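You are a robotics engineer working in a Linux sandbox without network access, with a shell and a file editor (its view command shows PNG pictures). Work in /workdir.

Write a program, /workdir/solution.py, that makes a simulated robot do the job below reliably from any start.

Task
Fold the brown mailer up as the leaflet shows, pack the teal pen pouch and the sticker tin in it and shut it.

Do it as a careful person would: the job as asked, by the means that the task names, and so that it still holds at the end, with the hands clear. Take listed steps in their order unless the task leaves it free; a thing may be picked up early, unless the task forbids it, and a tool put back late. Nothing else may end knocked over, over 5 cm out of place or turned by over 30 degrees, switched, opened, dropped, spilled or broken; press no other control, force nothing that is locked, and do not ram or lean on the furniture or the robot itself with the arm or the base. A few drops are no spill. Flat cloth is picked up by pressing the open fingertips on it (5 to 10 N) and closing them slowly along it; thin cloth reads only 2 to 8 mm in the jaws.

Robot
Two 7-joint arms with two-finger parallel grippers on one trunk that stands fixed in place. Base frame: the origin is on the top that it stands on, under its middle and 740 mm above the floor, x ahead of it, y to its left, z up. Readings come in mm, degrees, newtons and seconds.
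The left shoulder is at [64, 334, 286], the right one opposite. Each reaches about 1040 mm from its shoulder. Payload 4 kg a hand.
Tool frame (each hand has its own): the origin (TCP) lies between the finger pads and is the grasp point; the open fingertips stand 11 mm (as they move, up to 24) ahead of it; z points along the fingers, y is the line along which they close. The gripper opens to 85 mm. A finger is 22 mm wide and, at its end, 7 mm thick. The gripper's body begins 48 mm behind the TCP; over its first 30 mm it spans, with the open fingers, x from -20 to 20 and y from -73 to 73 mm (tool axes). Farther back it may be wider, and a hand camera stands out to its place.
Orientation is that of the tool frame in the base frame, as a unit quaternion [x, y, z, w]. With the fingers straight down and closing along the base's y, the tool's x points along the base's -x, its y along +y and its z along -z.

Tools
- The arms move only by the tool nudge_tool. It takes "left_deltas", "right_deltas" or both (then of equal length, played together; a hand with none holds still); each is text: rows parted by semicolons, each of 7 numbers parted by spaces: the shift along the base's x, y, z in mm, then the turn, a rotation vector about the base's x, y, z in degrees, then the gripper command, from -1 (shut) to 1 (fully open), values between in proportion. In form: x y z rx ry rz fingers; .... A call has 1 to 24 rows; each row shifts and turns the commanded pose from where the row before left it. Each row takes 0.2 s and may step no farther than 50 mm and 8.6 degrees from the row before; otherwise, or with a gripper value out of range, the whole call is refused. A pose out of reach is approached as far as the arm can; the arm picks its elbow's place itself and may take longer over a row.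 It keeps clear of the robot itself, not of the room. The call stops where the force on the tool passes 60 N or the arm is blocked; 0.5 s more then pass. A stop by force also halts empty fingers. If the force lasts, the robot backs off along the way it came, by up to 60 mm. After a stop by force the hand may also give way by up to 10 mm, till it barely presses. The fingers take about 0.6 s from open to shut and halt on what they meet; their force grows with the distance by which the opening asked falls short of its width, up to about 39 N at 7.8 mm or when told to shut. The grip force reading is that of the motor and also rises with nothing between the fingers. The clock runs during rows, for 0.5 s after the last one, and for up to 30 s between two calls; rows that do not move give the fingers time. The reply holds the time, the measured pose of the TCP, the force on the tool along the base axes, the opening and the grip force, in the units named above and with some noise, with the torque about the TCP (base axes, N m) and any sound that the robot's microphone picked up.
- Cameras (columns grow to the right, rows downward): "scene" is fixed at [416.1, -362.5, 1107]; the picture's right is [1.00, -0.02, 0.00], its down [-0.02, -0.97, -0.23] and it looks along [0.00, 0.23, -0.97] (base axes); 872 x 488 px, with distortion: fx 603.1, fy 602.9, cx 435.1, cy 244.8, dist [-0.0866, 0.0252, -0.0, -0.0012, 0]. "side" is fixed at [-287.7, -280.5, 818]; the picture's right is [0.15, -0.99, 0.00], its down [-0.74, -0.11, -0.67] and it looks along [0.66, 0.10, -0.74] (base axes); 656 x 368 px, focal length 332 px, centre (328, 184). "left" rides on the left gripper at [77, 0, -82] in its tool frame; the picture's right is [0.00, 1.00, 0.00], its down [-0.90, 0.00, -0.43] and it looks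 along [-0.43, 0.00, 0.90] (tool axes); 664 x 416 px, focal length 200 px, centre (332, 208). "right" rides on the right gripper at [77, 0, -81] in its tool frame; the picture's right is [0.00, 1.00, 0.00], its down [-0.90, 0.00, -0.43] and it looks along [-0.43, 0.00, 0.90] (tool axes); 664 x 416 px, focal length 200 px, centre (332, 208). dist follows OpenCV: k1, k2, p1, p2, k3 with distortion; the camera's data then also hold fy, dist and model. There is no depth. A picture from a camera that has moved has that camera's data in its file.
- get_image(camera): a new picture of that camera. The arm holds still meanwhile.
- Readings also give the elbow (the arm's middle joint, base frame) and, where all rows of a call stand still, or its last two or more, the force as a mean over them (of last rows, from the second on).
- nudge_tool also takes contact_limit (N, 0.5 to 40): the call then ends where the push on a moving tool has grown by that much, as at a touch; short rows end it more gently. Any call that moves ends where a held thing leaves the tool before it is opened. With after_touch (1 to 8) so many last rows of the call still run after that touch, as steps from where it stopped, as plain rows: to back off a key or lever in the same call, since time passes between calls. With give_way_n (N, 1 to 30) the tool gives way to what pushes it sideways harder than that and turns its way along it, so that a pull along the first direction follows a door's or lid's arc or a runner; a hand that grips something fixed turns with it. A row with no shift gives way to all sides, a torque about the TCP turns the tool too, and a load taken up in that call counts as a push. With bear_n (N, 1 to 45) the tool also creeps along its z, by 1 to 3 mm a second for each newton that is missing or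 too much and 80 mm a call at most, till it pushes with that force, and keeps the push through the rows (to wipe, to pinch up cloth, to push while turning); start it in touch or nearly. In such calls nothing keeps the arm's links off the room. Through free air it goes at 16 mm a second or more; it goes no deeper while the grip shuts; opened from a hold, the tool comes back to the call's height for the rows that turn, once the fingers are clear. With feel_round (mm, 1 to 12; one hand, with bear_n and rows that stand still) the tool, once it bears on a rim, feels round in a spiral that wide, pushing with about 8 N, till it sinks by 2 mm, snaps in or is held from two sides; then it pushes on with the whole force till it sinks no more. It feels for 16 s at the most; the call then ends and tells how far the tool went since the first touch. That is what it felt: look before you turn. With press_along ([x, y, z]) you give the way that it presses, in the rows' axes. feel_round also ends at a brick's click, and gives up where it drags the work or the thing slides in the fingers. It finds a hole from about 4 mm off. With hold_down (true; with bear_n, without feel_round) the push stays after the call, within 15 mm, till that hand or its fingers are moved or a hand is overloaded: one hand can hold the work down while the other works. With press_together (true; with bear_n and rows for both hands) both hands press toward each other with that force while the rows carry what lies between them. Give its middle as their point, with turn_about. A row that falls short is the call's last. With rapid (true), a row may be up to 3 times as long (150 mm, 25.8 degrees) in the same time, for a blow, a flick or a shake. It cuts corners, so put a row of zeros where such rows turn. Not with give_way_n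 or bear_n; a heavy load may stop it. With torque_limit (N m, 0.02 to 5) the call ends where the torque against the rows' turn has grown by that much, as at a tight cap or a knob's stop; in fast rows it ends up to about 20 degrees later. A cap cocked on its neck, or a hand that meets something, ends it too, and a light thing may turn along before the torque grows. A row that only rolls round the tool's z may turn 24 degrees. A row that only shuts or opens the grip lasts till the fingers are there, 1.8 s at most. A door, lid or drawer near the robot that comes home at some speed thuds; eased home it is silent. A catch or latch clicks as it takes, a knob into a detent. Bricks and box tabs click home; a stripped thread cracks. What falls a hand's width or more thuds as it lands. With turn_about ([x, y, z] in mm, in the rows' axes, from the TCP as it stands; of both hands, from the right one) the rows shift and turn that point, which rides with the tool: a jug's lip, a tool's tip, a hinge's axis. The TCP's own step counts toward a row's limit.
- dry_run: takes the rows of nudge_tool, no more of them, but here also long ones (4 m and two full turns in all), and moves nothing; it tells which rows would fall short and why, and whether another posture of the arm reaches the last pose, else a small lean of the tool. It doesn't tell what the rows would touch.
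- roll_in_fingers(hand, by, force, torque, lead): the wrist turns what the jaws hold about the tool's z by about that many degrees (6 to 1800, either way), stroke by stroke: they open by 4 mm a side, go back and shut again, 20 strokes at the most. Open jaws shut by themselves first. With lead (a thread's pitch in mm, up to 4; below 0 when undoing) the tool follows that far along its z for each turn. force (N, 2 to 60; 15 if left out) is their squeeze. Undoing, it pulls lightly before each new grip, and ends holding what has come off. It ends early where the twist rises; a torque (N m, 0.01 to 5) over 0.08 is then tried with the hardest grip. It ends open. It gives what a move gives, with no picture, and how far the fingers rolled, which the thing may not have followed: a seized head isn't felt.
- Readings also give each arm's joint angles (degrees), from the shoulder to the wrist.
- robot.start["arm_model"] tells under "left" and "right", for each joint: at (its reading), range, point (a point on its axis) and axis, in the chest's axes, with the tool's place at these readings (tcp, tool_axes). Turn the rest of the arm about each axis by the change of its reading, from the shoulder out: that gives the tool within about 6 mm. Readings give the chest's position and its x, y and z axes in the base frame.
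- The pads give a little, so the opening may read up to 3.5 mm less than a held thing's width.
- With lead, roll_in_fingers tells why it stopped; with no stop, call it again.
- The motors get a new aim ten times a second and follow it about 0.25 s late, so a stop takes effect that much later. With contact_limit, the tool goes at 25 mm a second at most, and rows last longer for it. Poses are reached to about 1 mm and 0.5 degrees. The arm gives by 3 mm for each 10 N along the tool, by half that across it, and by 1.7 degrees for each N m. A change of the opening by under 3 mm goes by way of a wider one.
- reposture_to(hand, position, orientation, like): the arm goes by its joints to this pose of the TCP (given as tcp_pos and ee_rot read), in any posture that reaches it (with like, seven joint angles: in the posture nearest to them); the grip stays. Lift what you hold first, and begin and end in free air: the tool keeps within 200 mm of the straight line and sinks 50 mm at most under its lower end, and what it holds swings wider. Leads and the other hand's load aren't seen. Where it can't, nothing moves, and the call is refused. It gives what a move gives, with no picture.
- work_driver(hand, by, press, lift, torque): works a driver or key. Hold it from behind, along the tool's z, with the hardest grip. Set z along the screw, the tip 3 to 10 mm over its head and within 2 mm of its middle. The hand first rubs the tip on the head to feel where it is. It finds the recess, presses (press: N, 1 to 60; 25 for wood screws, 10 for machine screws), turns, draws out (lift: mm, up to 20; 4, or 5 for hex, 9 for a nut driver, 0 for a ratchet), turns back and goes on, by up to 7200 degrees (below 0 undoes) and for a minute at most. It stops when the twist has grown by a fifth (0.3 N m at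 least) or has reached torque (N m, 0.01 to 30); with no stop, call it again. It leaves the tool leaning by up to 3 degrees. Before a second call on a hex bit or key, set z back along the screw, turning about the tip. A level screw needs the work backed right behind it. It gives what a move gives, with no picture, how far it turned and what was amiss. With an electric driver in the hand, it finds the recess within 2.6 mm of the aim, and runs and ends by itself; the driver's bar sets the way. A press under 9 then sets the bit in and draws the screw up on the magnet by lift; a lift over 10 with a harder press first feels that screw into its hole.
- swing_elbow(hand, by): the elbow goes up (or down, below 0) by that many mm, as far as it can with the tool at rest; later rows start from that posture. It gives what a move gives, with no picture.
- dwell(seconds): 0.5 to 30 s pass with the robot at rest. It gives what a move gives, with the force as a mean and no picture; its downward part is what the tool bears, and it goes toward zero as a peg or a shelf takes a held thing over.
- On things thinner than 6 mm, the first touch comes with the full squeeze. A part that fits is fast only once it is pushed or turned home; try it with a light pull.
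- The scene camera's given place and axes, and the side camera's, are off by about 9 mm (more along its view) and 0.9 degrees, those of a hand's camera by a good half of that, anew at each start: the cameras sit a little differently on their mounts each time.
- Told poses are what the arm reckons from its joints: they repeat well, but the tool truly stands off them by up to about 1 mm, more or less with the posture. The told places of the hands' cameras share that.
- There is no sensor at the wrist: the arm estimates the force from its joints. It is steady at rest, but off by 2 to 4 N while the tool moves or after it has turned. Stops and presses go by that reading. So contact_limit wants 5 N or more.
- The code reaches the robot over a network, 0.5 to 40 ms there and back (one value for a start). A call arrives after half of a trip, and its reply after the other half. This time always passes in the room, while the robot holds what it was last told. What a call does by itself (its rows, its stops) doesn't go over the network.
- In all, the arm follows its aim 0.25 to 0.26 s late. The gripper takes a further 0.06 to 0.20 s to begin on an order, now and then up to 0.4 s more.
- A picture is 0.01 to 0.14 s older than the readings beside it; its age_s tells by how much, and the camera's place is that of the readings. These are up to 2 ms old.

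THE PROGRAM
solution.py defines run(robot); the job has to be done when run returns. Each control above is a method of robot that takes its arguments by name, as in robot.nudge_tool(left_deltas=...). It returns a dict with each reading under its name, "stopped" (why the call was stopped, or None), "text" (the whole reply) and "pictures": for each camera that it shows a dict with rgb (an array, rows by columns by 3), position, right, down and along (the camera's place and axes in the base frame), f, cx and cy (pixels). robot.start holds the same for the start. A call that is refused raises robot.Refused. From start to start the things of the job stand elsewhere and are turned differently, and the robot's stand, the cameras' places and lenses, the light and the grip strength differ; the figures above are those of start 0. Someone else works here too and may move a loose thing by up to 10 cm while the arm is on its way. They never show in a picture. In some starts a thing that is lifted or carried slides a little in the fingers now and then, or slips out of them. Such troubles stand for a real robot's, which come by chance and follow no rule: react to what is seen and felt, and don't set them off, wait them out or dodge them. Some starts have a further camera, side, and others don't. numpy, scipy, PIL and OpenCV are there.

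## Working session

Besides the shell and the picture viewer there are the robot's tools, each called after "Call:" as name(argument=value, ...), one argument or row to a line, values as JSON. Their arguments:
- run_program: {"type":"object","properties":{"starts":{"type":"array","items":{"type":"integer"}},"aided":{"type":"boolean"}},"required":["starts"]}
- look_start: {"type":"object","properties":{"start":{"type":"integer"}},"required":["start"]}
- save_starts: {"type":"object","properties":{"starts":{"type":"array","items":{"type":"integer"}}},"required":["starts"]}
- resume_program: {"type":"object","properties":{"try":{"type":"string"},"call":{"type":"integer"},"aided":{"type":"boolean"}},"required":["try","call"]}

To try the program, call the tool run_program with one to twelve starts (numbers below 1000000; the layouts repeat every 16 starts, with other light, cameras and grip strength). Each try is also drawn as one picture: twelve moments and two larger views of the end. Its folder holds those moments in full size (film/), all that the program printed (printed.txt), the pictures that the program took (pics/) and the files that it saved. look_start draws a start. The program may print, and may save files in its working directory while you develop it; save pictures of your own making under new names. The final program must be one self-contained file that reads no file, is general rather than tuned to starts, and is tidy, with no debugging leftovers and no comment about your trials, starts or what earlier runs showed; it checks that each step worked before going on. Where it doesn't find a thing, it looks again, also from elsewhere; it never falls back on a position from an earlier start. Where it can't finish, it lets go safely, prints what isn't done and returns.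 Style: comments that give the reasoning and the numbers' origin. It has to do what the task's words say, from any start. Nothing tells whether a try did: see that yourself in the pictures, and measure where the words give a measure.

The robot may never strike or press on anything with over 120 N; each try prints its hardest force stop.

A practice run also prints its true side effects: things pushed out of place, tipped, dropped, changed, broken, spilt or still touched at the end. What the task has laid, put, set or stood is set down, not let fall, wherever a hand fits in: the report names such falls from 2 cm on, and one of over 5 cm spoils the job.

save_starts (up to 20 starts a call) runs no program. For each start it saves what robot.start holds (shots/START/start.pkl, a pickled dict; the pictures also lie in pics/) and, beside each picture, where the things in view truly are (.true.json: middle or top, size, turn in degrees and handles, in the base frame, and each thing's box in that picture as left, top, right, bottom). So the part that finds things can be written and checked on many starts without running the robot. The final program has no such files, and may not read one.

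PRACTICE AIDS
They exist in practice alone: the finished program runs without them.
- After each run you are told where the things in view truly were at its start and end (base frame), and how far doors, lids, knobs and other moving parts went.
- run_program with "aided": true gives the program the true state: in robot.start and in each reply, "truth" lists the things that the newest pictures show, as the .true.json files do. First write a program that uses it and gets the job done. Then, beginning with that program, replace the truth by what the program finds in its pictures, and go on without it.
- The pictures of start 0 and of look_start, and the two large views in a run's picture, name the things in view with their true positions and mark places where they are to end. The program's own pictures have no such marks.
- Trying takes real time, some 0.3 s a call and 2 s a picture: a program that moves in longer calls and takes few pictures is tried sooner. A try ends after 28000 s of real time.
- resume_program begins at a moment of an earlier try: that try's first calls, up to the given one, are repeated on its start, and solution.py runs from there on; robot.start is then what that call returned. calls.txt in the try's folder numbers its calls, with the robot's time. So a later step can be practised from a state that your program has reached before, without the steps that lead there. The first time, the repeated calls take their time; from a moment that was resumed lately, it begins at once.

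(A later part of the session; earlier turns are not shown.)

View /workdir/v/a.png

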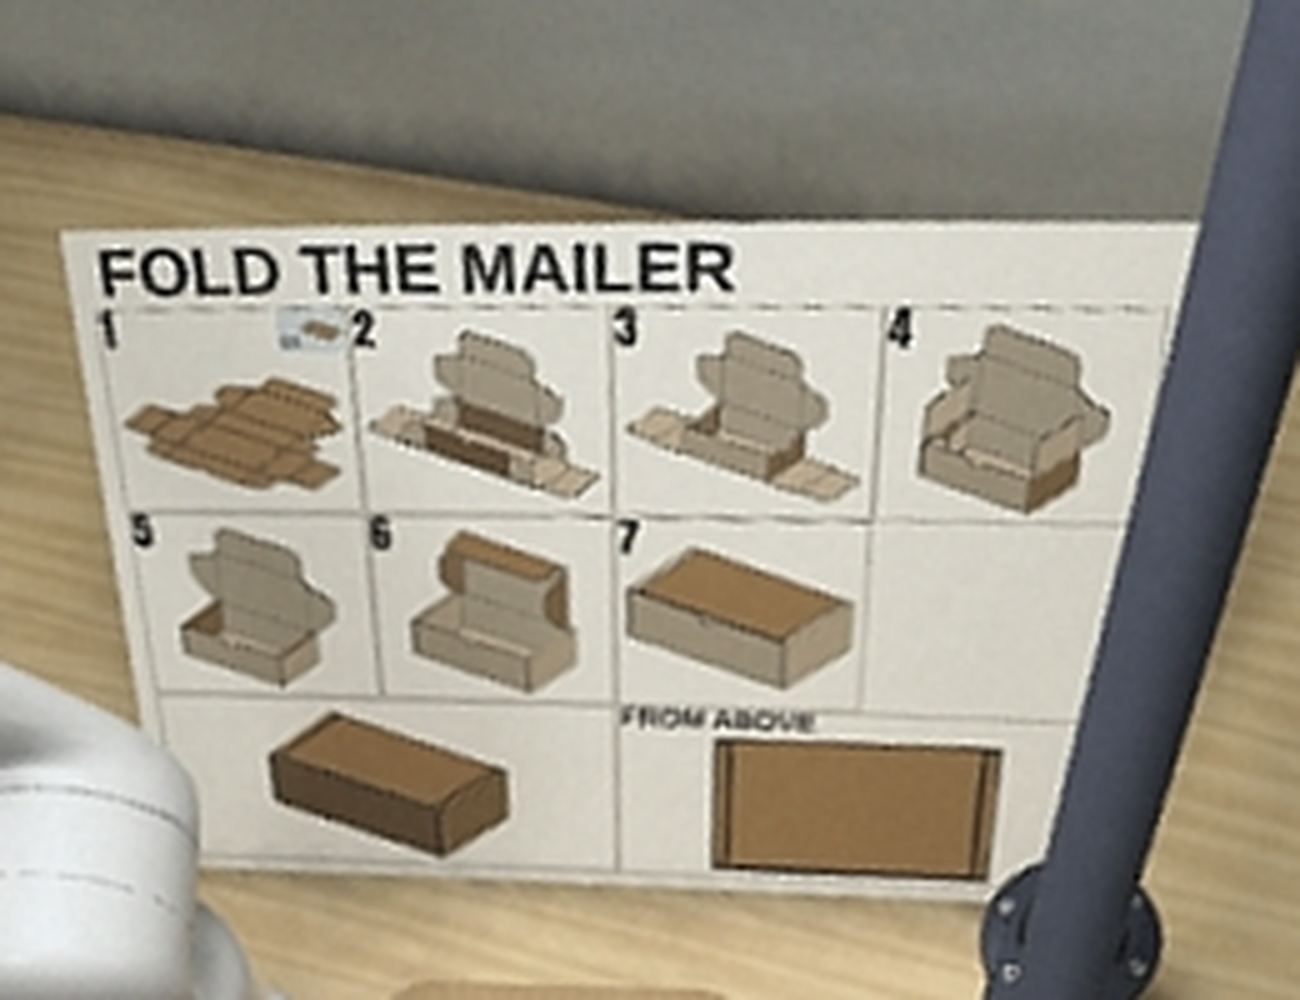

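View /workdir/v/b.png

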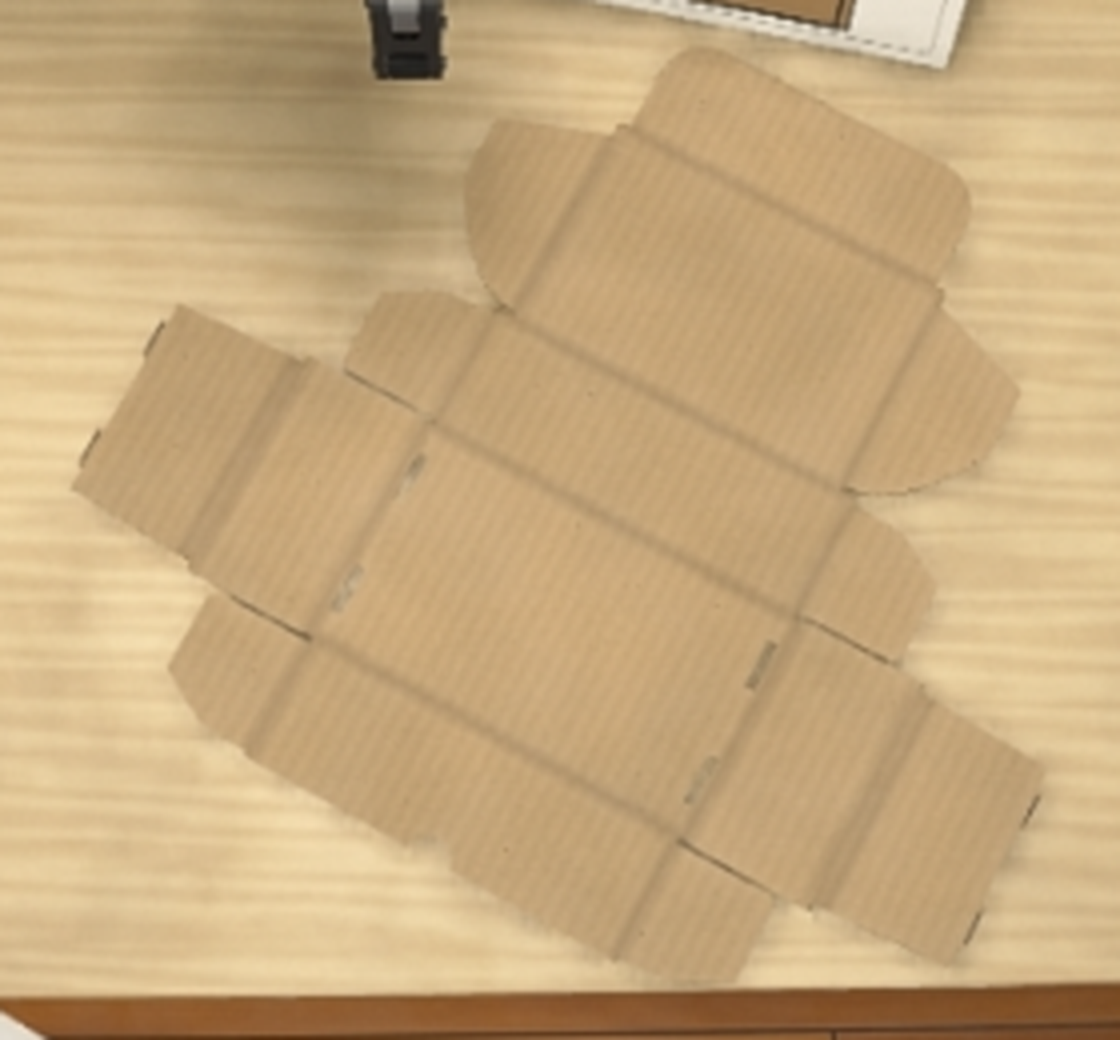

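```bash
cd /workdir; python3 -c "
import json,glob,pickle,numpy as np,collections
A=collections.defaultdict(list)
for s in range(16):
    T={}
    for f in glob.glob(f'shots/{s}/pics/*.true.json'):
        for t in json.load(open(f))['things']: T[t['name']]=t
    b=T['brown mailer']; c=np.array(b['centre']); a=np.radians(b['yaw'])
    R=np.array([[np.cos(a),np.sin(a),0],[-np.sin(a),np.cos(a),0],[0,0,1]])
    for n,t in T.items():
        if 'moves' in t:
            A[n].append(np.r_[(R@(t['pivot']-c))[:2],(R@(t['centre']-c))[:2],(R@t['axis'])[:2],(R@(t.get('handles',[c])[0]-c))[:2],t['now']])
np.set_printoptions(precision=1,suppress=True,linewidth=150)
for n in sorted(A): print(n[13:].ljust(20),len(A[n]),np.mean(A[n],0),np.std(A[n],0).max().round(1))
"
cat > solution.py <<'E'
import numpy as np, time, os
def run(robot):
    print(os.getcwd(), [a for a in dir(robot) if not a.startswith('_')])
    t=time.time()
    r=robot.nudge_tool(right_deltas="0 40 0 0 0 0 1;0 40 0 0 0 0 1;0 40 0 0 0 0 1;0 40 0 0 0 0 1;0 40 0 0 0 0 1;0 40 0 0 0 0 -1;0 40 0 0 0 0 -1",left_deltas=";".join(["0 10 30 0 0 0 1"]*7))
    print(time.time()-t, r['text'], list(r), list(r['pictures']), len(r.get('truth',[])))
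    r=robot.nudge_tool(right_deltas=";".join(["20 0 -10 0 5 0 -1"]*5))
    for c in ['right','scene','side','left']:
        t=time.time()
        r=robot.get_image(camera=c)
        print(time.time()-t, r['text'][:200], list(r), list(r['pictures']), type(r.get('truth')), len(r.get('truth')))
    print(r['truth'][:2] if isinstance(r['truth'],list) else r['truth'])
    r=robot.dry_run(right_deltas="900 0 0 0 0 0 1"); print(r['text'], list(r))
    r=robot.dry_run(right_deltas="90 0 0 0 0 0 1"); print(r['text'], list(r))
E
```

```text
back wall            10 [ 0.1 56.6  0.1 88.1  1.  -0.   0.   0.   0. ] 0.6
front wall           15 [ -0.1 -56.6  -0.1 -87.7  -1.    0.    0.    0.    0. ] 0.5
left back ear        9 [ -94.8   88.9 -119.9   86.9    0.     1.  -139.2   83.     0. ] 0.7
left front ear       14 [ -95.1  -88.6 -120.   -86.5    0.     1.  -139.6  -82.5    0. ] 0.6
left inner wall      13 [-168.     0.2 -199.     0.2    0.     1.  -222.3    0.3    0. ] 0.9
left lid wing        7 [ -86.6  172.9 -110.   174.9    0.     1.  -133.   186.4    0. ] 1.0
left outer wall      12 [ -98.3    0.1 -130.     0.1    0.     1.     0.     0.     0. ] 0.6
left wall top        12 [-161.3    0.2 -164.9    0.3    0.     1.     0.     0.     0. ] 0.8
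lid                  5 [  0.2 119.5   0.4 174.4   1.   -0.    0.    0.    0. ] 0.8
right back ear       8 [ 95.   88.7 120.1  86.6  -0.   -1.  139.6  82.5   0. ] 0.9
right front ear      15 [ 94.9 -88.8 119.9 -86.8  -0.   -1.  139.3 -82.8   0. ] 0.6
right inner wall     8 [168.1   0.1 199.2   0.1   0.   -1.  222.6   0.2   0. ] 0.8
right lid wing       2 [ 87.6 172.5 110.8 174.5  -0.   -1.  133.5 185.8   0. ] 0.9
right outer wall     10 [ 98.4  -0.  130.    0.1   0.   -1.    0.    0.    0. ] 0.5
right wall top       8 [161.3   0.  165.2   0.2   0.   -1.    0.    0.    0. ] 0.8
tuck flap            2 [  1.5 228.3   1.6 257.    1.   -0.    2.3 276.6   0. ] 0.2
```

Call:
run_program(
  starts=[0],
  aided=true,
)

```text
start 0: the program ran to its end; ended at 5 s after 8 calls; force stops 0; side effects: none; picture: runs/002_start0/film.png
truly, at the start (base frame, mm): brown mailer middle [431.0, -230.0, 2.0], turned -29.0 degrees; teal pen pouch middle [18.0, -120.0, 11.0], turned 90.0 degrees; brown mailer inside top [433.0, -227.0, 3.0], turned -29.0 degrees; sticker tin middle [822.0, -46.0, 9.0], turned 119.0 degrees; mailer leaflet middle [440.0, 177.0, 133.0], turned -12.0 degrees; brown mailer left lid wing middle [420.0, -24.0, 2.0], turned to 0.0 degrees (shut 90.0, open 0.0); brown mailer left back ear middle [369.0, -96.0, 2.0], turned to 0.0 degrees (shut 90.0, open 0.0); brown mailer lid middle [516.0, -78.0, 2.0], turned to -0.0 degrees (shut 90.0, open 0.0); brown mailer tuck flap middle [557.0, -6.0, 2.0], turned to -0.0 degrees (shut 90.0, open 0.0); brown mailer left wall top middle [287.0, -150.0, 2.0], turned to 0.0 degrees (shut 90.0, open 0.0); brown mailer left inner wall middle [257.0, -133.0, 2.0], turned to 0.0 degrees (shut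 90.0, open 0.0); brown mailer left outer wall middle [317.0, -167.0, 2.0], turned to -0.0 degrees (shut 90.0, open 0.0); brown mailer back wall middle [474.0, -154.0, 2.0], turned to -0.0 degrees (shut 90.0, open 0.0); brown mailer right front ear middle [493.0, -365.0, 2.0], turned to -0.0 degrees (shut 90.0, open 0.0); brown mailer front wall middle [388.0, -307.0, 2.0], turned to 0.0 degrees (shut 90.0, open 0.0); brown mailer left front ear middle [284.0, -247.0, 2.0], turned to -0.0 degrees (shut 90.0, open 0.0)
truly, at the end (base frame, mm): brown mailer middle [431.0, -230.0, 2.0], turned -29.0 degrees; teal pen pouch middle [18.0, -120.0, 11.0], turned 90.0 degrees; brown mailer inside top [433.0, -227.0, 3.0], turned -29.0 degrees; sticker tin middle [822.0, -46.0, 9.0], turned 119.0 degrees; brown mailer back wall middle [474.0, -154.0, 2.0], turned to -0.0 degrees (shut 90.0, open 0.0); brown mailer right back ear middle [578.0, -214.0, 2.0], turned to 0.0 degrees (shut 90.0, open 0.0); brown mailer right outer wall middle [544.0, -294.0, 2.0], turned to -0.0 degrees (shut 90.0, open 0.0); brown mailer lid middle [516.0, -78.0, 2.0], turned to -0.0 degrees (shut 90.0, open 0.0); brown mailer right lid wing middle [613.0, -132.0, 2.0], turned to 0.0 degrees (shut 90.0, open 0.0); brown mailer right wall top middle [575.0, -311.0, 2.0], turned to 0.0 degrees (shut 90.0, open 0.0); brown mailer front wall middle [388.0, -307.0, 2.0], turned to 0.0 degrees (shut 90.0, open 0.0); brown mailer right inner wall middle [604.0, -328.0, 2.0], turned to 0.0 degrees (shut 90.0, open 0.0); brown mailer left back ear middle [369.0, -96.0, 2.0], turned to 0.0 degrees (shut 90.0, open 0.0); brown mailer right front ear middle [493.0, -365.0, 2.0], turned to -0.0 degrees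 (shut 90.0, open 0.0); brown mailer left lid wing middle [420.0, -24.0, 2.0], turned to 0.0 degrees (shut 90.0, open 0.0); brown mailer left outer wall middle [317.0, -167.0, 2.0], turned to -0.0 degrees (shut 90.0, open 0.0)
truly, parts that move: brown mailer left lid wing turns from 90 (shut) to 0 (open) degrees: 0 at the start, 0 to 0 on the way, 0 at the end; brown mailer left back ear turns from 90 (shut) to 0 (open) degrees: 0 at the start, 0 to 0 on the way, 0 at the end; brown mailer lid turns from 90 (shut) to 0 (open) degrees: -0 at the start, -0 to -0 on the way, -0 at the end; brown mailer tuck flap turns from 90 (shut) to 0 (open) degrees: -0 at the start, -0 to -0 on the way, -0 at the end; brown mailer left wall top turns from 90 (shut) to 0 (open) degrees: 0 at the start, 0 to 0 on the way, 0 at the end; brown mailer left inner wall turns from 90 (shut) to 0 (open) degrees: 0 at the start, 0 to 0 on the way, 0 at the end; brown mailer left outer wall turns from 90 (shut) to 0 (open) degrees: -0 at the start, -0 to -0 on the way, -0 at the end; brown mailer back wall turns from 90 (shut) to 0 (open) degrees: -0 at the start, -0 to -0 on the way, -0 at the end
9, 83.1, 449.4]
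left_ee_rot: [0.0, 1.0, 0.0, 0.0]
left_wrist_force: [-0.1, 0.7, -3.2]
left_torque: [-0.23, 0.04, -0.17]
left_width: 85.1
left_grip_force: 0.0
left_joint angles: [35.3, 12.9, -3.6, 65.6, 0.8, 101.5, 141.4]
left_elbow: [139.1, 281.1, 696.0]
right_tcp_pos: [405.7, -193.0, 323.2]
right_ee_rot: [0.002, 1.0, -0.003, 0.002]
right_wrist_force: [-1.7, -1.5, 1.1]
right_torque: [0.21, -0.26, -0.03]
right_width: 0.0
right_grip_force: 30.0
right_joint angles: [81.9, 21.3, 83.8, 95.5, -21.1, 82.4, -175.9]
right_elbow: [92.9, -173.9, 675.9]
left joints allow a turn about the tool's z of: [30.0, -330.0]
right joints allow a turn about the tool's z of: [40.0, -360.0]
chest position: [0.2, -0.0, 285.8]
chest axes: [[1.0, 0.0, 0.0], [0.0, 1.0, 0.0], [0.0, 0.0, 1.0]] ['stopped', 'text', 'clock', 'left_tcp_pos', 'left_ee_rot', 'left_wrist_force', 'left_torque', 'left_width', 'left_grip_force', 'left_joint angles', 'left_elbow', 'right_tcp_pos', 'right_ee_rot', 'right_wrist_force', 'right_torque', 'right_width', 'right_grip_force', 'right_joint angles', 'right_elbow', "left joints allow a turn about the tool's z of", "right joints allow a turn about the tool's z of", 'chest position', 'chest axes', 'truth', 'pictures'] [] 16
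0.6057813167572021 taken ['stopped', 'text', 'taken', 'truth', 'pictures'] ['right'] <class 'list'> 16
0.973452091217041 taken ['stopped', 'text', 'taken', 'truth', 'pictures'] ['scene'] <class 'list'> 16
0.39824700355529785 taken ['stopped', 'text', 'taken', 'truth', 'pictures'] ['side'] <class 'list'> 16
0.4669342041015625 taken ['stopped', 'text', 'taken', 'truth', 'pictures'] ['left'] <class 'list'> 16
[{'name': 'brown mailer', 'centre': [431.0, -230.0, 2.0], 'size': [196.0, 113.0, 3.0], 'yaw': -29.0, 'tilt': 0, 'foot_top_z': [0.0, 3.0]}, {'name': 'teal pen pouch', 'centre': [18.0, -120.0, 11.0], 'size': [52.0, 135.0, 22.0], 'yaw': 90.0, 'tilt': 0, 'foot_top_z': [0.0, 22.0]}]
right hand would fall short: row 1 (row 1: joint 6, 7 at its end (1 is at the shoulder); short by 865.0 mm and 0.0 degrees; no clear posture reaches the last pose from here) ['stopped', 'text', 'right hand would fall short', 'truth', 'pictures']
right hand would fall short: row 1 (row 1: joint 6, 7 at its end (1 is at the shoulder); short by 54.0 mm and 0.0 degrees; no clear posture reaches the last pose from here; it does with the tool turned by [10.0, -11.0, -4.0] degrees about the base axes) ['stopped', 'text', 'right hand would fall short', 'truth', 'pictures']
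```

Call:
save_starts(
  starts=[16,17,18,30,35,1000,500003],
)

```text
shots/16: start.pkl, pics/000_scene.true.json, pics/000_right.true.json, pics/000_left.true.json, pics/000_side.true.json
shots/17: start.pkl, pics/000_scene.true.json, pics/000_right.true.json, pics/000_left.true.json, pics/000_side.true.json
shots/18: start.pkl, pics/000_scene.true.json, pics/000_right.true.json, pics/000_left.true.json, pics/000_side.true.json
shots/30: start.pkl, pics/000_scene.true.json, pics/000_right.true.json, pics/000_left.true.json, pics/000_side.true.json
shots/35: start.pkl, pics/000_scene.true.json, pics/000_right.true.json, pics/000_left.true.json, pics/000_side.true.json
shots/1000: start.pkl, pics/000_scene.true.json, pics/000_right.true.json, pics/000_left.true.json, pics/000_side.true.json
shots/500003: start.pkl, pics/000_scene.true.json, pics/000_right.true.json, pics/000_left.true.json, pics/000_side.true.json
```

```bash
cd /workdir; ls -R runs/002_start0 | head -50; head -c 600 runs/002_start0/printed.txt; cat runs/002_start0/calls.txt | cut -c1-200; python3 -c "
import json,glob,pickle
for s in [16, 17, 18, 30, 35, 1000, 500003]:
    T={}
    for f in glob.glob(f'shots/{s}/pics/*.true.json'):
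        for t in json.load(open(f))['things']: T[t['name']]=t
    d=pickle.load(open(f'shots/{s}/start.pkl','rb'))
    print(s, d['left_tcp_pos'],d['right_tcp_pos'],list(d['pictures']), d['pictures']['scene']['position'],[(p['rgb'].shape[:2],p['f']) for p in d['pictures'].values()])
    for n,t in T.items():
        if 'moves' not in t and 'inside' not in n: print('   ',n,t.get('centre',t.get('top')),t['size'],t['yaw'])
"
```

```text
runs/002_start0:
calls.txt
film
film.png
pics
printed.txt
solution.py

runs/002_start0/film:
00_0s.png
01_0s.png
02_0s.png
03_5s.png
04_5s.png
05_5s.png
06_5s.png
07_5s.png
08_5s.png
09_5s.png
10_5s.png
11_5s.png

runs/002_start0/pics:
000_left.json
000_left.png
000_right.json
000_right.png
000_scene.json
000_scene.png
000_side.json
000_side.png
003_right.json
003_right.png
004_scene.json
004_scene.png
005_side.json
005_side.png
006_left.json
006_left.png
/workdir/runs/002_start0 ['Refused', 'start']
3.4417378902435303 clock: 3.1
left_tcp_pos: [375.9, 83.1, 449.4]
left_ee_rot: [0.0, 1.0, 0.0, 0.0]
left_wrist_force: [-0.1, 0.7, -3.2]
left_torque: [-0.23, 0.04, -0.17]
left_width: 85.1
left_grip_force: 0.0
left_joint angles: [35.3, 12.9, -3.6, 65.6, 0.8, 101.5, 141.4]
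left_elbow: [139.1, 281.1, 696.0]
right_tcp_pos: [405.7, -193.0, 323.2]
right_ee_rot: [0.002, 1.0, -0.003, 0.002]
right_wrist_force: [-1.7, -1.5, 1.1]
right_torque: [0.21, -0.26, -0.03]
right_width: 0.0
right_grip_force: 30.0
right_joint angles: [81.9, 21.3, 83.8, 95.5, -21.1, 82.4, 1 3.1 s nudge_tool
2 4.6 s nudge_tool
3 4.6 s get_image
4 4.7 s get_image
5 4.7 s get_image
6 4.7 s get_image
7 4.8 s dry_run
8 4.8 s dry_run
16 [374.4, 29.2, 267.5] [547.3, -495.3, 259.4] ['scene', 'right', 'left', 'side'] [ 784.2 -162.9 1047.8] [((488, 872), 382.2), ((416, 664), 200.3), ((416, 664), 200.3), ((368, 656), 322.6)]
    brown mailer [431.0, -230.0, 2.0] [196.0, 113.0, 3.0] -29.0
    teal pen pouch [18.0, -120.0, 11.0] [52.0, 135.0, 22.0] 90.0
    sticker tin [822.0, -46.0, 9.0] [50.0, 50.0, 17.0] 119.0
    mailer leaflet [440.0, 177.0, 133.0] [420.0, 193.0, 265.0] -12.0
17 [450.9, -89.7, 252.9] [170.4, -662.5, 337.3] ['scene', 'right', 'left', 'side'] [ 431.2 -287.9 1098. ] [((488, 872), 550.4), ((416, 664), 200.3), ((416, 664), 200.3), ((368, 656), 505.5)]
    brown mailer [252.0, -183.0, 2.0] [196.0, 113.0, 3.0] 125.0
    teal pen pouch [182.0, -568.0, 11.0] [52.0, 135.0, 22.0] -44.0
    sticker tin [260.0, 86.0, 9.0] [50.0, 50.0, 17.0] 59.0
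18 [489.1, 582.0, 268.6] [374.0, 38.0, 263.9] ['scene', 'right', 'left', 'side'] [ 421.9  338.6 1055.3] [((488, 872), 488.4), ((416, 664), 200.3), ((416, 664), 200.3), ((368, 656), 505.5)]
    brown mailer [248.0, 216.0, 2.0] [196.0, 113.0, 3.0] 168.0
    teal pen pouch [652.0, 155.0, 11.0] [52.0, 135.0, 22.0] -116.0
    sticker tin [17.0, 133.0, 9.0] [50.0, 50.0, 17.0] 137.0
    mailer leaflet [304.0, -178.0, 133.0] [420.0, 193.0, 265.0] -180.0
30 [64.1, 801.2, 285.7] [369.7, 70.5, 332.6] ['scene', 'right', 'left', 'side'] [-264.   176.  1133.5] [((488, 872), 500.3), ((416, 664), 200.3), ((416, 664), 200.3), ((368, 656), 505.5)]
    brown mailer [138.0, 160.0, 2.0] [196.0, 113.0, 3.0] 129.0
    teal pen pouch [72.0, 545.0, 11.0] [52.0, 135.0, 22.0] 164.0
    sticker tin [37.0, -133.0, 9.0] [50.0, 50.0, 17.0] -142.0
    mailer leaflet [454.0, 195.0, 133.0] [420.0, 193.0, 265.0] -73.0
35 [538.1, -78.5, 297.6] [452.6, -620.8, 293.2] ['scene', 'right', 'left', 'side'] [ 417.4 -136.4 1103.6] [((488, 872), 493.8), ((416, 664), 200.3), ((416, 664), 200.3), ((368, 656), 505.5)]
    brown mailer [206.0, -102.0, 2.0] [196.0, 113.0, 3.0] 56.0
    teal pen pouch [265.0, -399.0, 11.0] [52.0, 135.0, 22.0] -36.0
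    sticker tin [62.0, 220.0, 9.0] [50.0, 50.0, 17.0] -25.0
1000 [450.7, 303.7, 297.4] [457.5, -45.7, 245.3] ['scene', 'right', 'left', 'side'] [  10.1  -33.2 1111.1] [((488, 872), 472.6), ((416, 664), 200.3), ((416, 664), 200.3), ((368, 656), 505.5)]
    brown mailer [202.0, 75.0, 2.0] [196.0, 113.0, 3.0] 116.0
    teal pen pouch [155.0, -310.0, 11.0] [52.0, 135.0, 22.0] 9.0
    sticker tin [214.0, 342.0, 9.0] [50.0, 50.0, 17.0] -158.0
500003 [376.3, -7.5, 269.9] [454.2, -484.8, 292.1] ['scene', 'right', 'left', 'side'] [ 503.  -154.7 1024. ] [((488, 872), 477.2), ((416, 664), 200.3), ((416, 664), 200.3), ((368, 656), 412.5)]
    brown mailer [206.0, -102.0, 2.0] [196.0, 113.0, 3.0] 56.0
    teal pen pouch [265.0, -399.0, 11.0] [52.0, 135.0, 22.0] -36.0
    sticker tin [62.0, 220.0, 9.0] [50.0, 50.0, 17.0] -25.0
```

View /workdir/runs/002_start0/film.png

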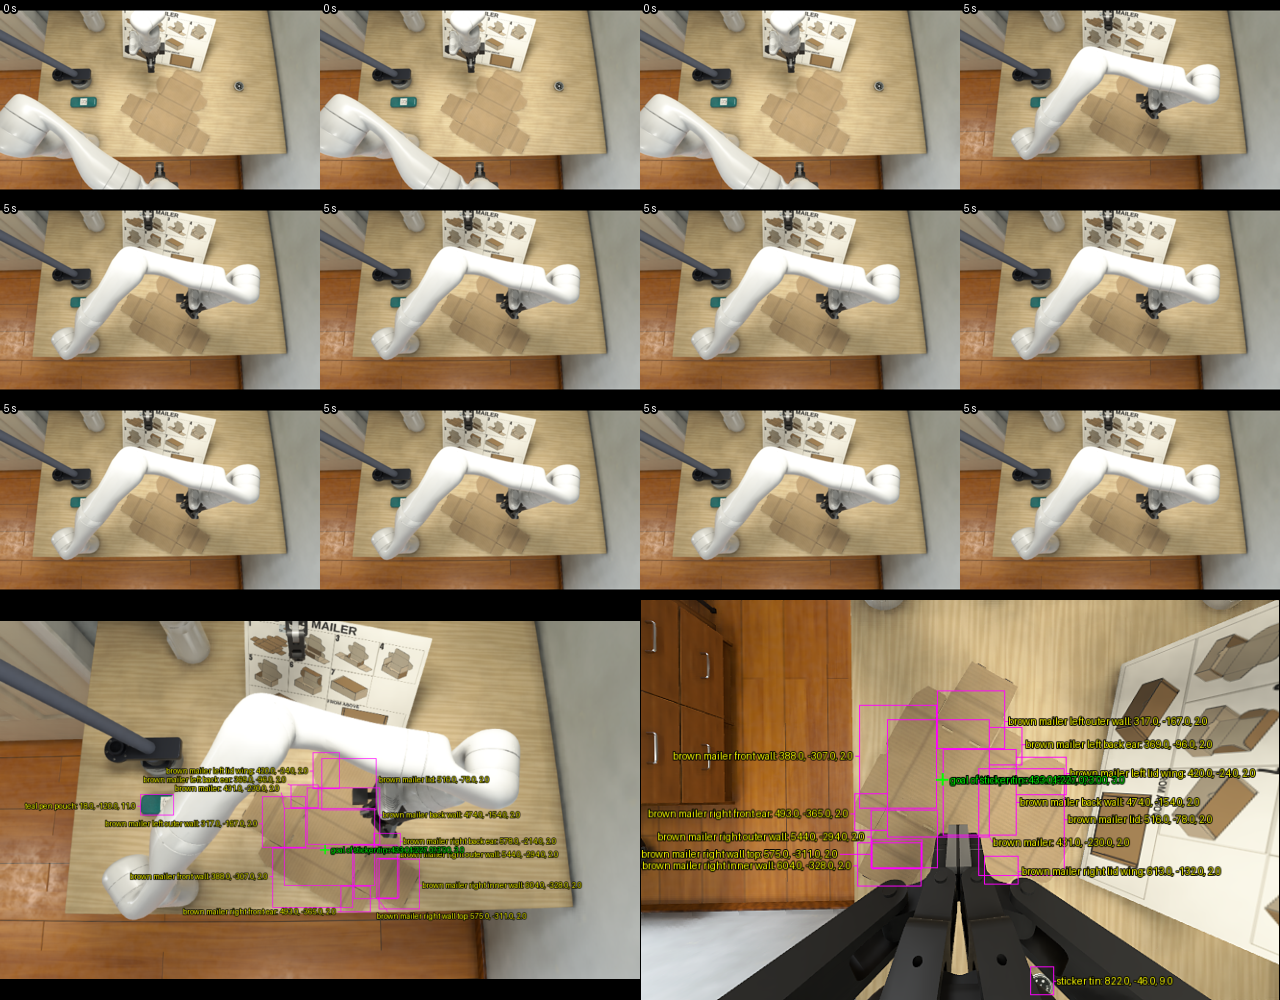

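```bash
cd /workdir; cat > lib.py <<'E'
import numpy as np, pickle, time
from scipy.spatial.transform import Rotation as Rot
np.set_printoptions(precision=1,suppress=True,linewidth=170)
H=('left','right')
def V(*a): return np.array(a,float)
def unit(v): v=np.asarray(v,float); return v/np.linalg.norm(v)
def rot(ax,deg): return Rot.from_rotvec(unit(ax)*np.radians(deg)).as_matrix()
X,Y,Z=np.eye(3)
def frame(z,x=None,y=None):
    z=unit(z)
    if x is not None:
        x=unit(x-z*np.dot(x,z)); y=np.cross(z,x)
    else:
        y=unit(y-z*np.dot(y,z)); x=np.cross(y,z)
    return np.c_[x,y,z]
class Bot:
    def __init__(s,robot):
        s.robot=robot; s.r=dict(robot.start); s.pics=[]
        if 'left_tcp_pos' not in s.r: s.r=robot.dwell(seconds=0.5)
        s.g={h:(-1 if s.r[h+'_grip_force']>10 else np.clip(s.r[h+'_width']/42.5-1,-1,1)) for h in H}
        s.cmd={h:s.pose(h) for h in H}; s.T={}; s.note(robot.start)
    def note(s,r):
        for t in r.get('truth',[]): s.T[t['name'].replace('brown mailer ','')]=t
    def pose(s,h): return V(*s.r[h+'_tcp_pos']),Rot.from_quat(s.r[h+'_ee_rot']).as_matrix()
    def F(s,h): return V(*s.r[h+'_wrist_force'])
    def sync(s,h): s.cmd[h]=s.pose(h)
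    def rows(s,h,way,step,astep):
        p,R=s.cmd[h]; out=[]; g=s.g[h]
        for w in way:
            q=p if w[0] is None else np.asarray(w[0],float); S=R if len(w)<2 or w[1] is None else w[1]
            g1=g if len(w)<3 else w[2]
            rv=Rot.from_matrix(S@R.T).as_rotvec(degrees=True)
            n=int(max(1,np.ceil(np.linalg.norm(q-p)/step),np.ceil(np.linalg.norm(rv)/astep)))
            out+=[np.r_[(q-p)/n,rv/n,g1] for i in range(n)]; p,R,g=q,S,g1
        return out,(p,R),g
    def move(s,step=40,astep=8,**kw):
        ways={h:kw.pop(h) for h in H if h in kw}; rows={}
        for h,w in ways.items(): rows[h],s.cmd[h],s.g[h]=s.rows(h,w,step,astep)
        n=max(map(len,rows.values()))
        for h in rows: rows[h]+=[np.r_[np.zeros(6),s.g[h]]]*(n-len(rows[h]))
        for i in range(0,n,24):
            a={h+'_deltas':';'.join(' '.join('%.4f'%v for v in r) for r in rows[h][i:i+24]) for h in rows}
            s.r=s.robot.nudge_tool(**a,**kw); s.note(s.r); s.extra()
            if s.r['stopped']:
                print('STOP',s.r['stopped'])
                for h in rows: s.sync(h)
                return s.r['stopped']
    def extra(s):
        for k,v in s.r.items():
            if not(k in('stopped','text','clock','truth','pictures') or k.startswith(('left_','right_','chest')) or 'joints allow' in k): print('   >>',k,':',v)
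    def dwell(s,t=0.5): s.r=s.robot.dwell(seconds=t); s.note(s.r); s.extra()
    def repo(s,h,p,R,like=None):
        kw={} if like is None else dict(like=[float(v) for v in like])
        s.r=s.robot.reposture_to(hand=h,position=[float(v) for v in p],orientation=[float(v) for v in Rot.from_matrix(R).as_quat()],**kw); s.cmd[h]=(V(*p),R); s.extra()
    def pic(s,c):
        r=s.robot.get_image(camera=c); s.note(r); p=r['pictures'][c]; p['name']=c; p['tools']={h:s.pose(h) for h in H}; p['width']={h:s.r[h+'_width'] for h in H}; p['truth']=r.get('truth'); s.pics.append(p); return p
    def save(s): pickle.dump(s.pics,open('pics.pkl','wb'))
    def box(s):
        t=s.T['brown mailer']; return V(t['centre'][0],t['centre'][1],0),rot(Z,t['yaw'])
    def ang(s):
        t=s.T['brown mailer']
        return str(t['centre'])+' y%g t%g '%(t['yaw'],t['tilt'])+' '.join('%s=%g'%(''.join(w[0] for w in n.split()),t['now']) for n,t in s.T.items() if 'now' in t and abs(t['now'])>0.4)
E
cat > solution.py <<'E'
import sys; sys.path.insert(0,'/workdir')
from lib import *
def run(robot):
    b=Bot(robot); c,B=b.box()
    W=lambda u,v,z:c+B@V(u,v,z)
    b.move(left=[(V(376,100,420),)])
    # camera looking straight down
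    for (u,v,yaw) in [(-150,0,0),(0,-40,0),(150,0,0),(80,150,0),(-80,150,0),(0,170,90),(0,0,90),(0,0,-60)]:
        d=rot(Z,yaw)@B[:,0]
        R=frame(-Z*0.903-d*0.43,x=-d)
        p=W(u,v,190)-R@V(77,0,-82)
        b.move(right=[(p,R,1)]); b.dwell(); b.pic('right'); print(b.pose('right')[0]-p,b.r['right_joint angles'])
    # look at right gripper with left camera
    R=frame(-Z,x=-X); p=V(400,-250,100)
    b.move(right=[(p+V(0,0,50),R),(p,R,-1)])
    L=frame(V(0,-0.5,-0.866),x=V(0,0,-1.)); 
    b.move(left=[(V(376,-20,350),)])
    b.repo('left',V(400,-60,250),L)
    b.move(left=[(V(400,-110,60),L)]); b.dwell();b.pic('left'); b.pic('side')
    for g in (-1,-0.3,0.4,1):
        b.move(right=[(p,rot(Z,-90)@R,g)]); b.dwell(); b.pic('left'); print(b.r['right_width'])
    b.save()
E
```

```text
(no output)
```

Call:
run_program(
  starts=[0],
  aided=true,
)

```text
start 0: the program ran to its end; ended at 56 s after 44 calls; force stops 0; side effects: none; picture: runs/004_start0/film.png
truly, at the start (base frame, mm): brown mailer middle [431.0, -230.0, 2.0], turned -29.0 degrees; teal pen pouch middle [18.0, -120.0, 11.0], turned 90.0 degrees; brown mailer inside top [433.0, -227.0, 3.0], turned -29.0 degrees; sticker tin middle [822.0, -46.0, 9.0], turned 119.0 degrees; mailer leaflet middle [440.0, 177.0, 133.0], turned -12.0 degrees; brown mailer left lid wing middle [420.0, -24.0, 2.0], turned to 0.0 degrees (shut 90.0, open 0.0); brown mailer left back ear middle [369.0, -96.0, 2.0], turned to 0.0 degrees (shut 90.0, open 0.0); brown mailer lid middle [516.0, -78.0, 2.0], turned to -0.0 degrees (shut 90.0, open 0.0); brown mailer tuck flap middle [557.0, -6.0, 2.0], turned to -0.0 degrees (shut 90.0, open 0.0); brown mailer left wall top middle [287.0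, -150.0, 2.0], turned to 0.0 degrees (shut 90.0, open 0.0); brown mailer left inner wall middle [257.0, -133.0, 2.0], turned to 0.0 degrees (shut 90.0, open 0.0); brown mailer left outer wall middle [317.0, -167.0, 2.0], turned to -0.0 degrees (shut 90.0, open 0.0); brown mailer back wall middle [474.0, -154.0, 2.0], turned to -0.0 degrees (shut 90.0, open 0.0); brown mailer right front ear middle [493.0, -365.0, 2.0], turned to -0.0 degrees (shut 90.0, open 0.0); brown mailer front wall middle [388.0, -307.0, 2.0], turned to 0.0 degrees (shut 90.0, open 0.0); brown mailer left front ear middle [284.0, -247.0, 2.0], turned to -0.0 degrees (shut 90.0, open 0.0)
truly, at the end (base frame, mm): brown mailer middle [431.0, -230.0, 2.0], turned -29.0 degrees; teal pen pouch middle [18.0, -120.0, 11.0], turned 90.0 degrees; brown mailer inside top [433.0, -227.0, 3.0], turned -29.0 degrees; sticker tin middle [822.0, -46.0, 9.0], turned 119.0 degrees; brown mailer left back ear middle [369.0, -96.0, 2.0], turned to 0.0 degrees (shut 90.0, open 0.0); brown mailer back wall middle [474.0, -154.0, 2.0], turned to -0.0 degrees (shut 90.0, open 0.0); brown mailer left lid wing middle [420.0, -24.0, 2.0], turned to 0.0 degrees (shut 90.0, open 0.0); brown mailer left outer wall middle [317.0, -167.0, 2.0], turned to -0.0 degrees (shut 90.0, open 0.0); brown mailer front wall middle [388.0, -307.0, 2.0], turned to 0.0 degrees (shut 90.0, open 0.0); brown mailer left wall top middle [287.0, -150.0, 2.0], turned to 0.0 degrees (shut 90.0, open 0.0); brown mailer lid middle [516.0, -78.0, 2.0], turned to -0.0 degrees (shut 90.0, open 0.0); brown mailer right front ear middle [493.0, -365.0, 2.0], turned to -0.0 degrees (shut 90.0, open 0.0); brown mailer left inner wall middle [257.0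, -133.0, 2.0], turned to 0.0 degrees (shut 90.0, open 0.0); brown mailer left front ear middle [284.0, -247.0, 2.0], turned to -0.0 degrees (shut 90.0, open 0.0); brown mailer tuck flap middle [557.0, -6.0, 2.0], turned to -0.0 degrees (shut 90.0, open 0.0); brown mailer right outer wall middle [544.0, -294.0, 2.0], turned to -0.0 degrees (shut 90.0, open 0.0)
truly, parts that move: brown mailer left lid wing turns from 90 (shut) to 0 (open) degrees: 0 at the start, 0 to 0 on the way, 0 at the end; brown mailer left back ear turns from 90 (shut) to 0 (open) degrees: 0 at the start, 0 to 0 on the way, 0 at the end; brown mailer lid turns from 90 (shut) to 0 (open) degrees: -0 at the start, -0 to -0 on the way, -0 at the end; brown mailer tuck flap turns from 90 (shut) to 0 (open) degrees: -0 at the start, -0 to -0 on the way, -0 at the end; brown mailer left wall top turns from 90 (shut) to 0 (open) degrees: 0 at the start, 0 to 0 on the way, 0 at the end; brown mailer left inner wall turns from 90 (shut) to 0 (open) degrees: 0 at the start, 0 to 0 on the way, 0 at the end; brown mailer left outer wall turns from 90 (shut) to 0 (open) degrees: -0 at the start, -0 to -0 on the way, -0 at the end; brown mailer back wall turns from 90 (shut) to 0 (open) degrees: -0 at the start, -0 to -0 on the way, -0 at the end
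[-0.4 -0.2  0.5] [51.1, 46.4, 58.0, 116.7, -49.9, 74.4, -172.1]
[-0.4 -0.   0.7] [30.2, 54.2, 56.4, 96.2, -45.4, 84.1, -166.9]
[-0.1  0.3  0.4] [17.9, 72.5, 68.7, 56.2, -61.6, 108.5, -175.2]
   >> right hand out of reach, approached as far as the arm can : row 2 (row 2: joint 6, 7 at its end (1 is at the shoulder); short by 23.0 mm and 0.0 degrees)
[ -10.6 -121.8    0.4] [24.2, 79.4, 86.0, 57.5, -77.2, 117.3, -175.1]
[ -10.6 -122.2    0.1] [45.8, 69.0, 79.2, 93.3, -63.2, 103.2, -165.2]
[ -11.  -122.     0.8] [57.6, 70.1, 72.9, 74.2, -41.7, 88.5, -109.9]
[ -11.4 -121.5   -0.4] [57.1, 63.2, 76.1, 104.8, -39.6, 68.4, -87.8]
[  -9.7 -122.     0.3] [19.2, 69.5, 87.3, 114.5, -70.5, 104.5, -175.1]
   >> left hand out of reach, approached as far as the arm can : row 3 (row 3: the arm would meet the other arm; short by 35.0 mm and 0.0 degrees)
   >> right hand out of reach, approached as far as the arm can : row 12 (row 12: the arm would meet the other arm; short by 0.0 mm and 6.0 degrees)
0.0
30.0
59.9
84.7
```

```bash
cd /workdir; cat > viz.py <<'E'
import sys,glob,pickle,cv2,numpy as np
def last(): return sorted(glob.glob('/workdir/runs/*'),key=lambda s:int(s.split('/')[-1].split('_')[0]))[-1]
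def load(d=None): return pickle.load(open((d or last())+'/pics.pkl','rb'))
def mont(ims,cols=3,scale=1,out='/workdir/v/m.png',labels=None):
    ims=[cv2.resize(i,None,fx=scale,fy=scale,interpolation=cv2.INTER_AREA if scale<1 else cv2.INTER_CUBIC) for i in ims]
    h=max(i.shape[0] for i in ims); w=max(i.shape[1] for i in ims); n=len(ims)
    M=np.zeros((h*((n+cols-1)//cols),w*cols,3),np.uint8)
    for k,i in enumerate(ims):
        i=np.ascontiguousarray(i if i.ndim==3 else np.dstack([i]*3)); cv2.putText(i,str(labels[k] if labels else k),(4,16),0,0.55,(255,0,255),2)
        M[h*(k//cols):h*(k//cols)+i.shape[0],w*(k%cols):w*(k%cols)+i.shape[1]]=i
    cv2.imwrite(out,M[...,::-1])
def proj(p,P):
    d=np.asarray(P)-p['position']; z=d@p['along']; x=d@p['right']/z; y=d@p['down']/z
    if 'dist' in p:
        k1,k2,p1,p2,k3=p['dist']; r=x*x+y*y; f=1+k1*r+k2*r*r+k3*r**3
        x,y=x*f+2*p1*x*y+p2*(r+2*x*x),y*f+p1*(r+2*y*y)+2*p2*x*y
    return np.stack([p['f']*x+p['cx'],p.get('fy',p['f'])*y+p['cy']],-1)
if __name__=='__main__':
    P=load(); idx=eval(sys.argv[1]) if len(sys.argv)>1 and sys.argv[1]!='all' else range(len(P)); idx=list(idx)
    mont([P[i]['rgb'] for i in idx],int(sys.argv[2]) if len(sys.argv)>2 else 3,float(sys.argv[3]) if len(sys.argv)>3 else 0.7,labels=idx)
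E
python3 viz.py "[1,7,8,9,10,13]" 2 1
```

```text
(no output)
```

View /workdir/v/m.png

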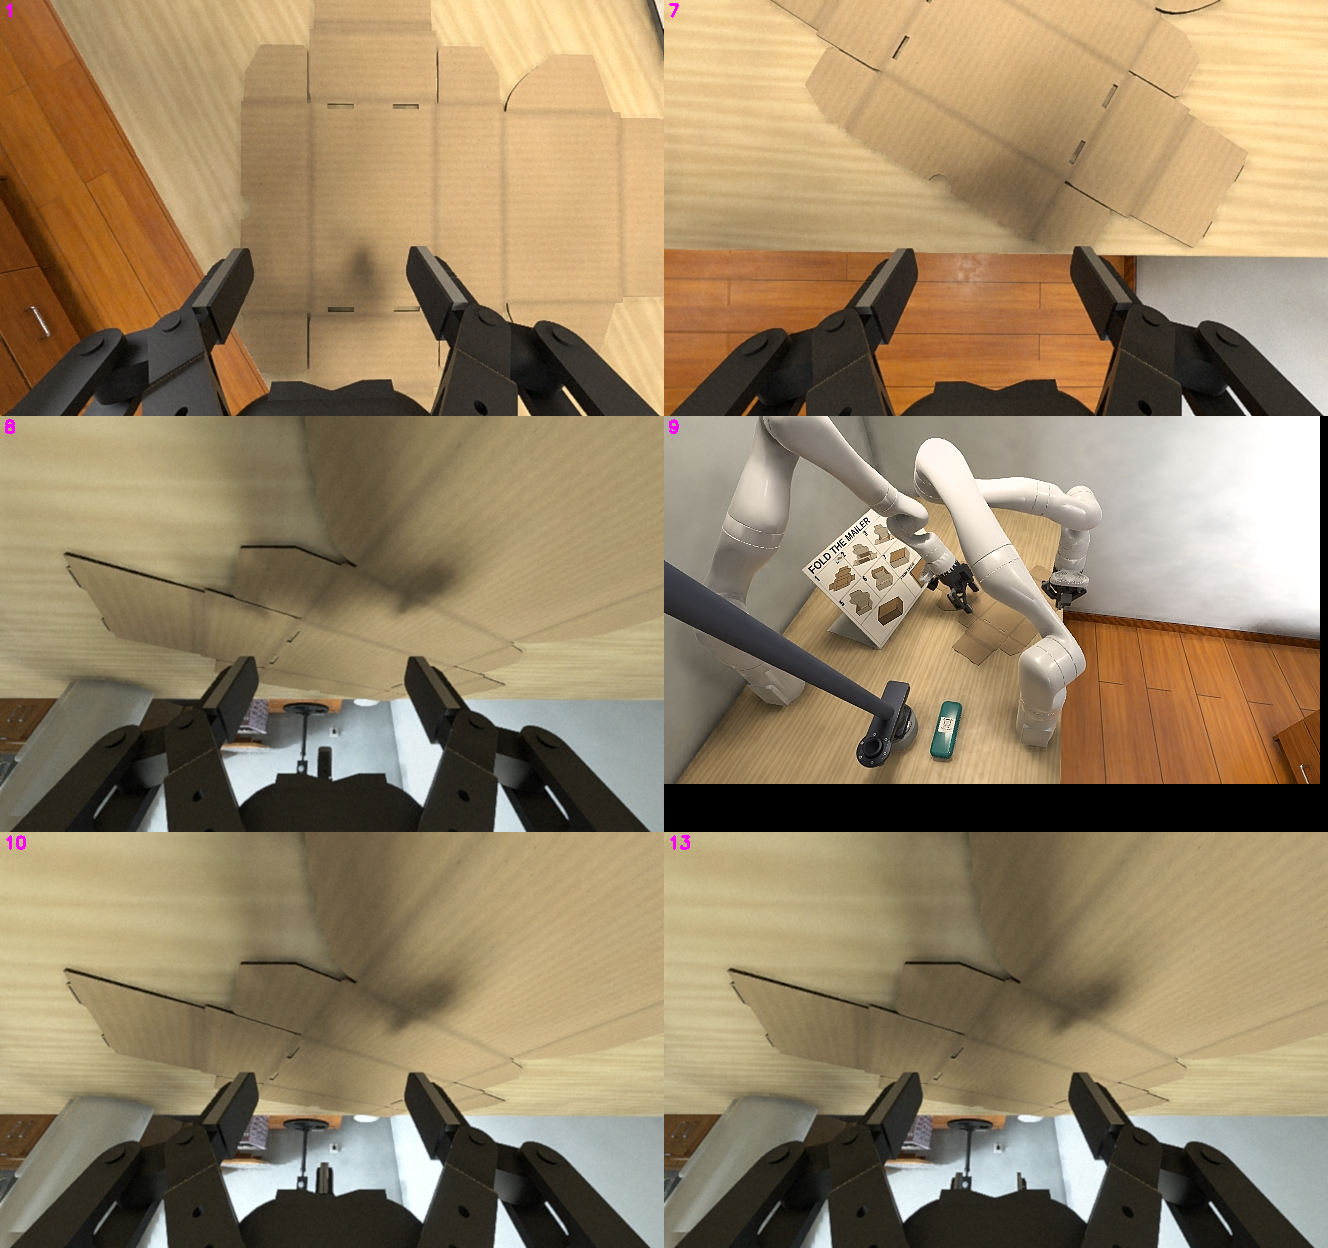

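```bash
cd /workdir; cat > t1.py <<'E'
from viz import *
from lib import *
P=load(); c=V(431,-230,0); B=rot(Z,-29.2)
s=3
u,v=np.meshgrid(np.arange(-250,250,1/s),np.arange(300,-140,-1/s))
W=c+np.stack([u,v,u*0+3],-1)@B.T
ims=[]
for i in (1,0,5,3):
    q=proj(P[i],W).astype(np.float32)-0.5
    ims.append(cv2.remap(P[i]['rgb'],q[...,0],q[...,1],cv2.INTER_CUBIC))
im=np.where((u<0)[...,None],np.where((v<130)[...,None],ims[1],ims[2]),ims[2]).copy()
im=np.clip((im.astype(float)-100)*1.9,0,255).astype(np.uint8)
for a in range(-240,250,20):
    for b in range(-120,300,20):
        cv2.circle(im,((a+250)*s,(300-b)*s),1,(0,0,255),-1)
for a in range(-240,250,40): cv2.putText(im,str(a),((a+250)*s-15,1310),0,0.5,(0,0,255),1)
for b in range(-120,300,40): cv2.putText(im,str(b),(0,(300-b)*s+4),0,0.5,(0,0,255),1)
cv2.imwrite('v/m.png',im[...,::-1])
E
python3 t1.py
```

```text
(no output)
```

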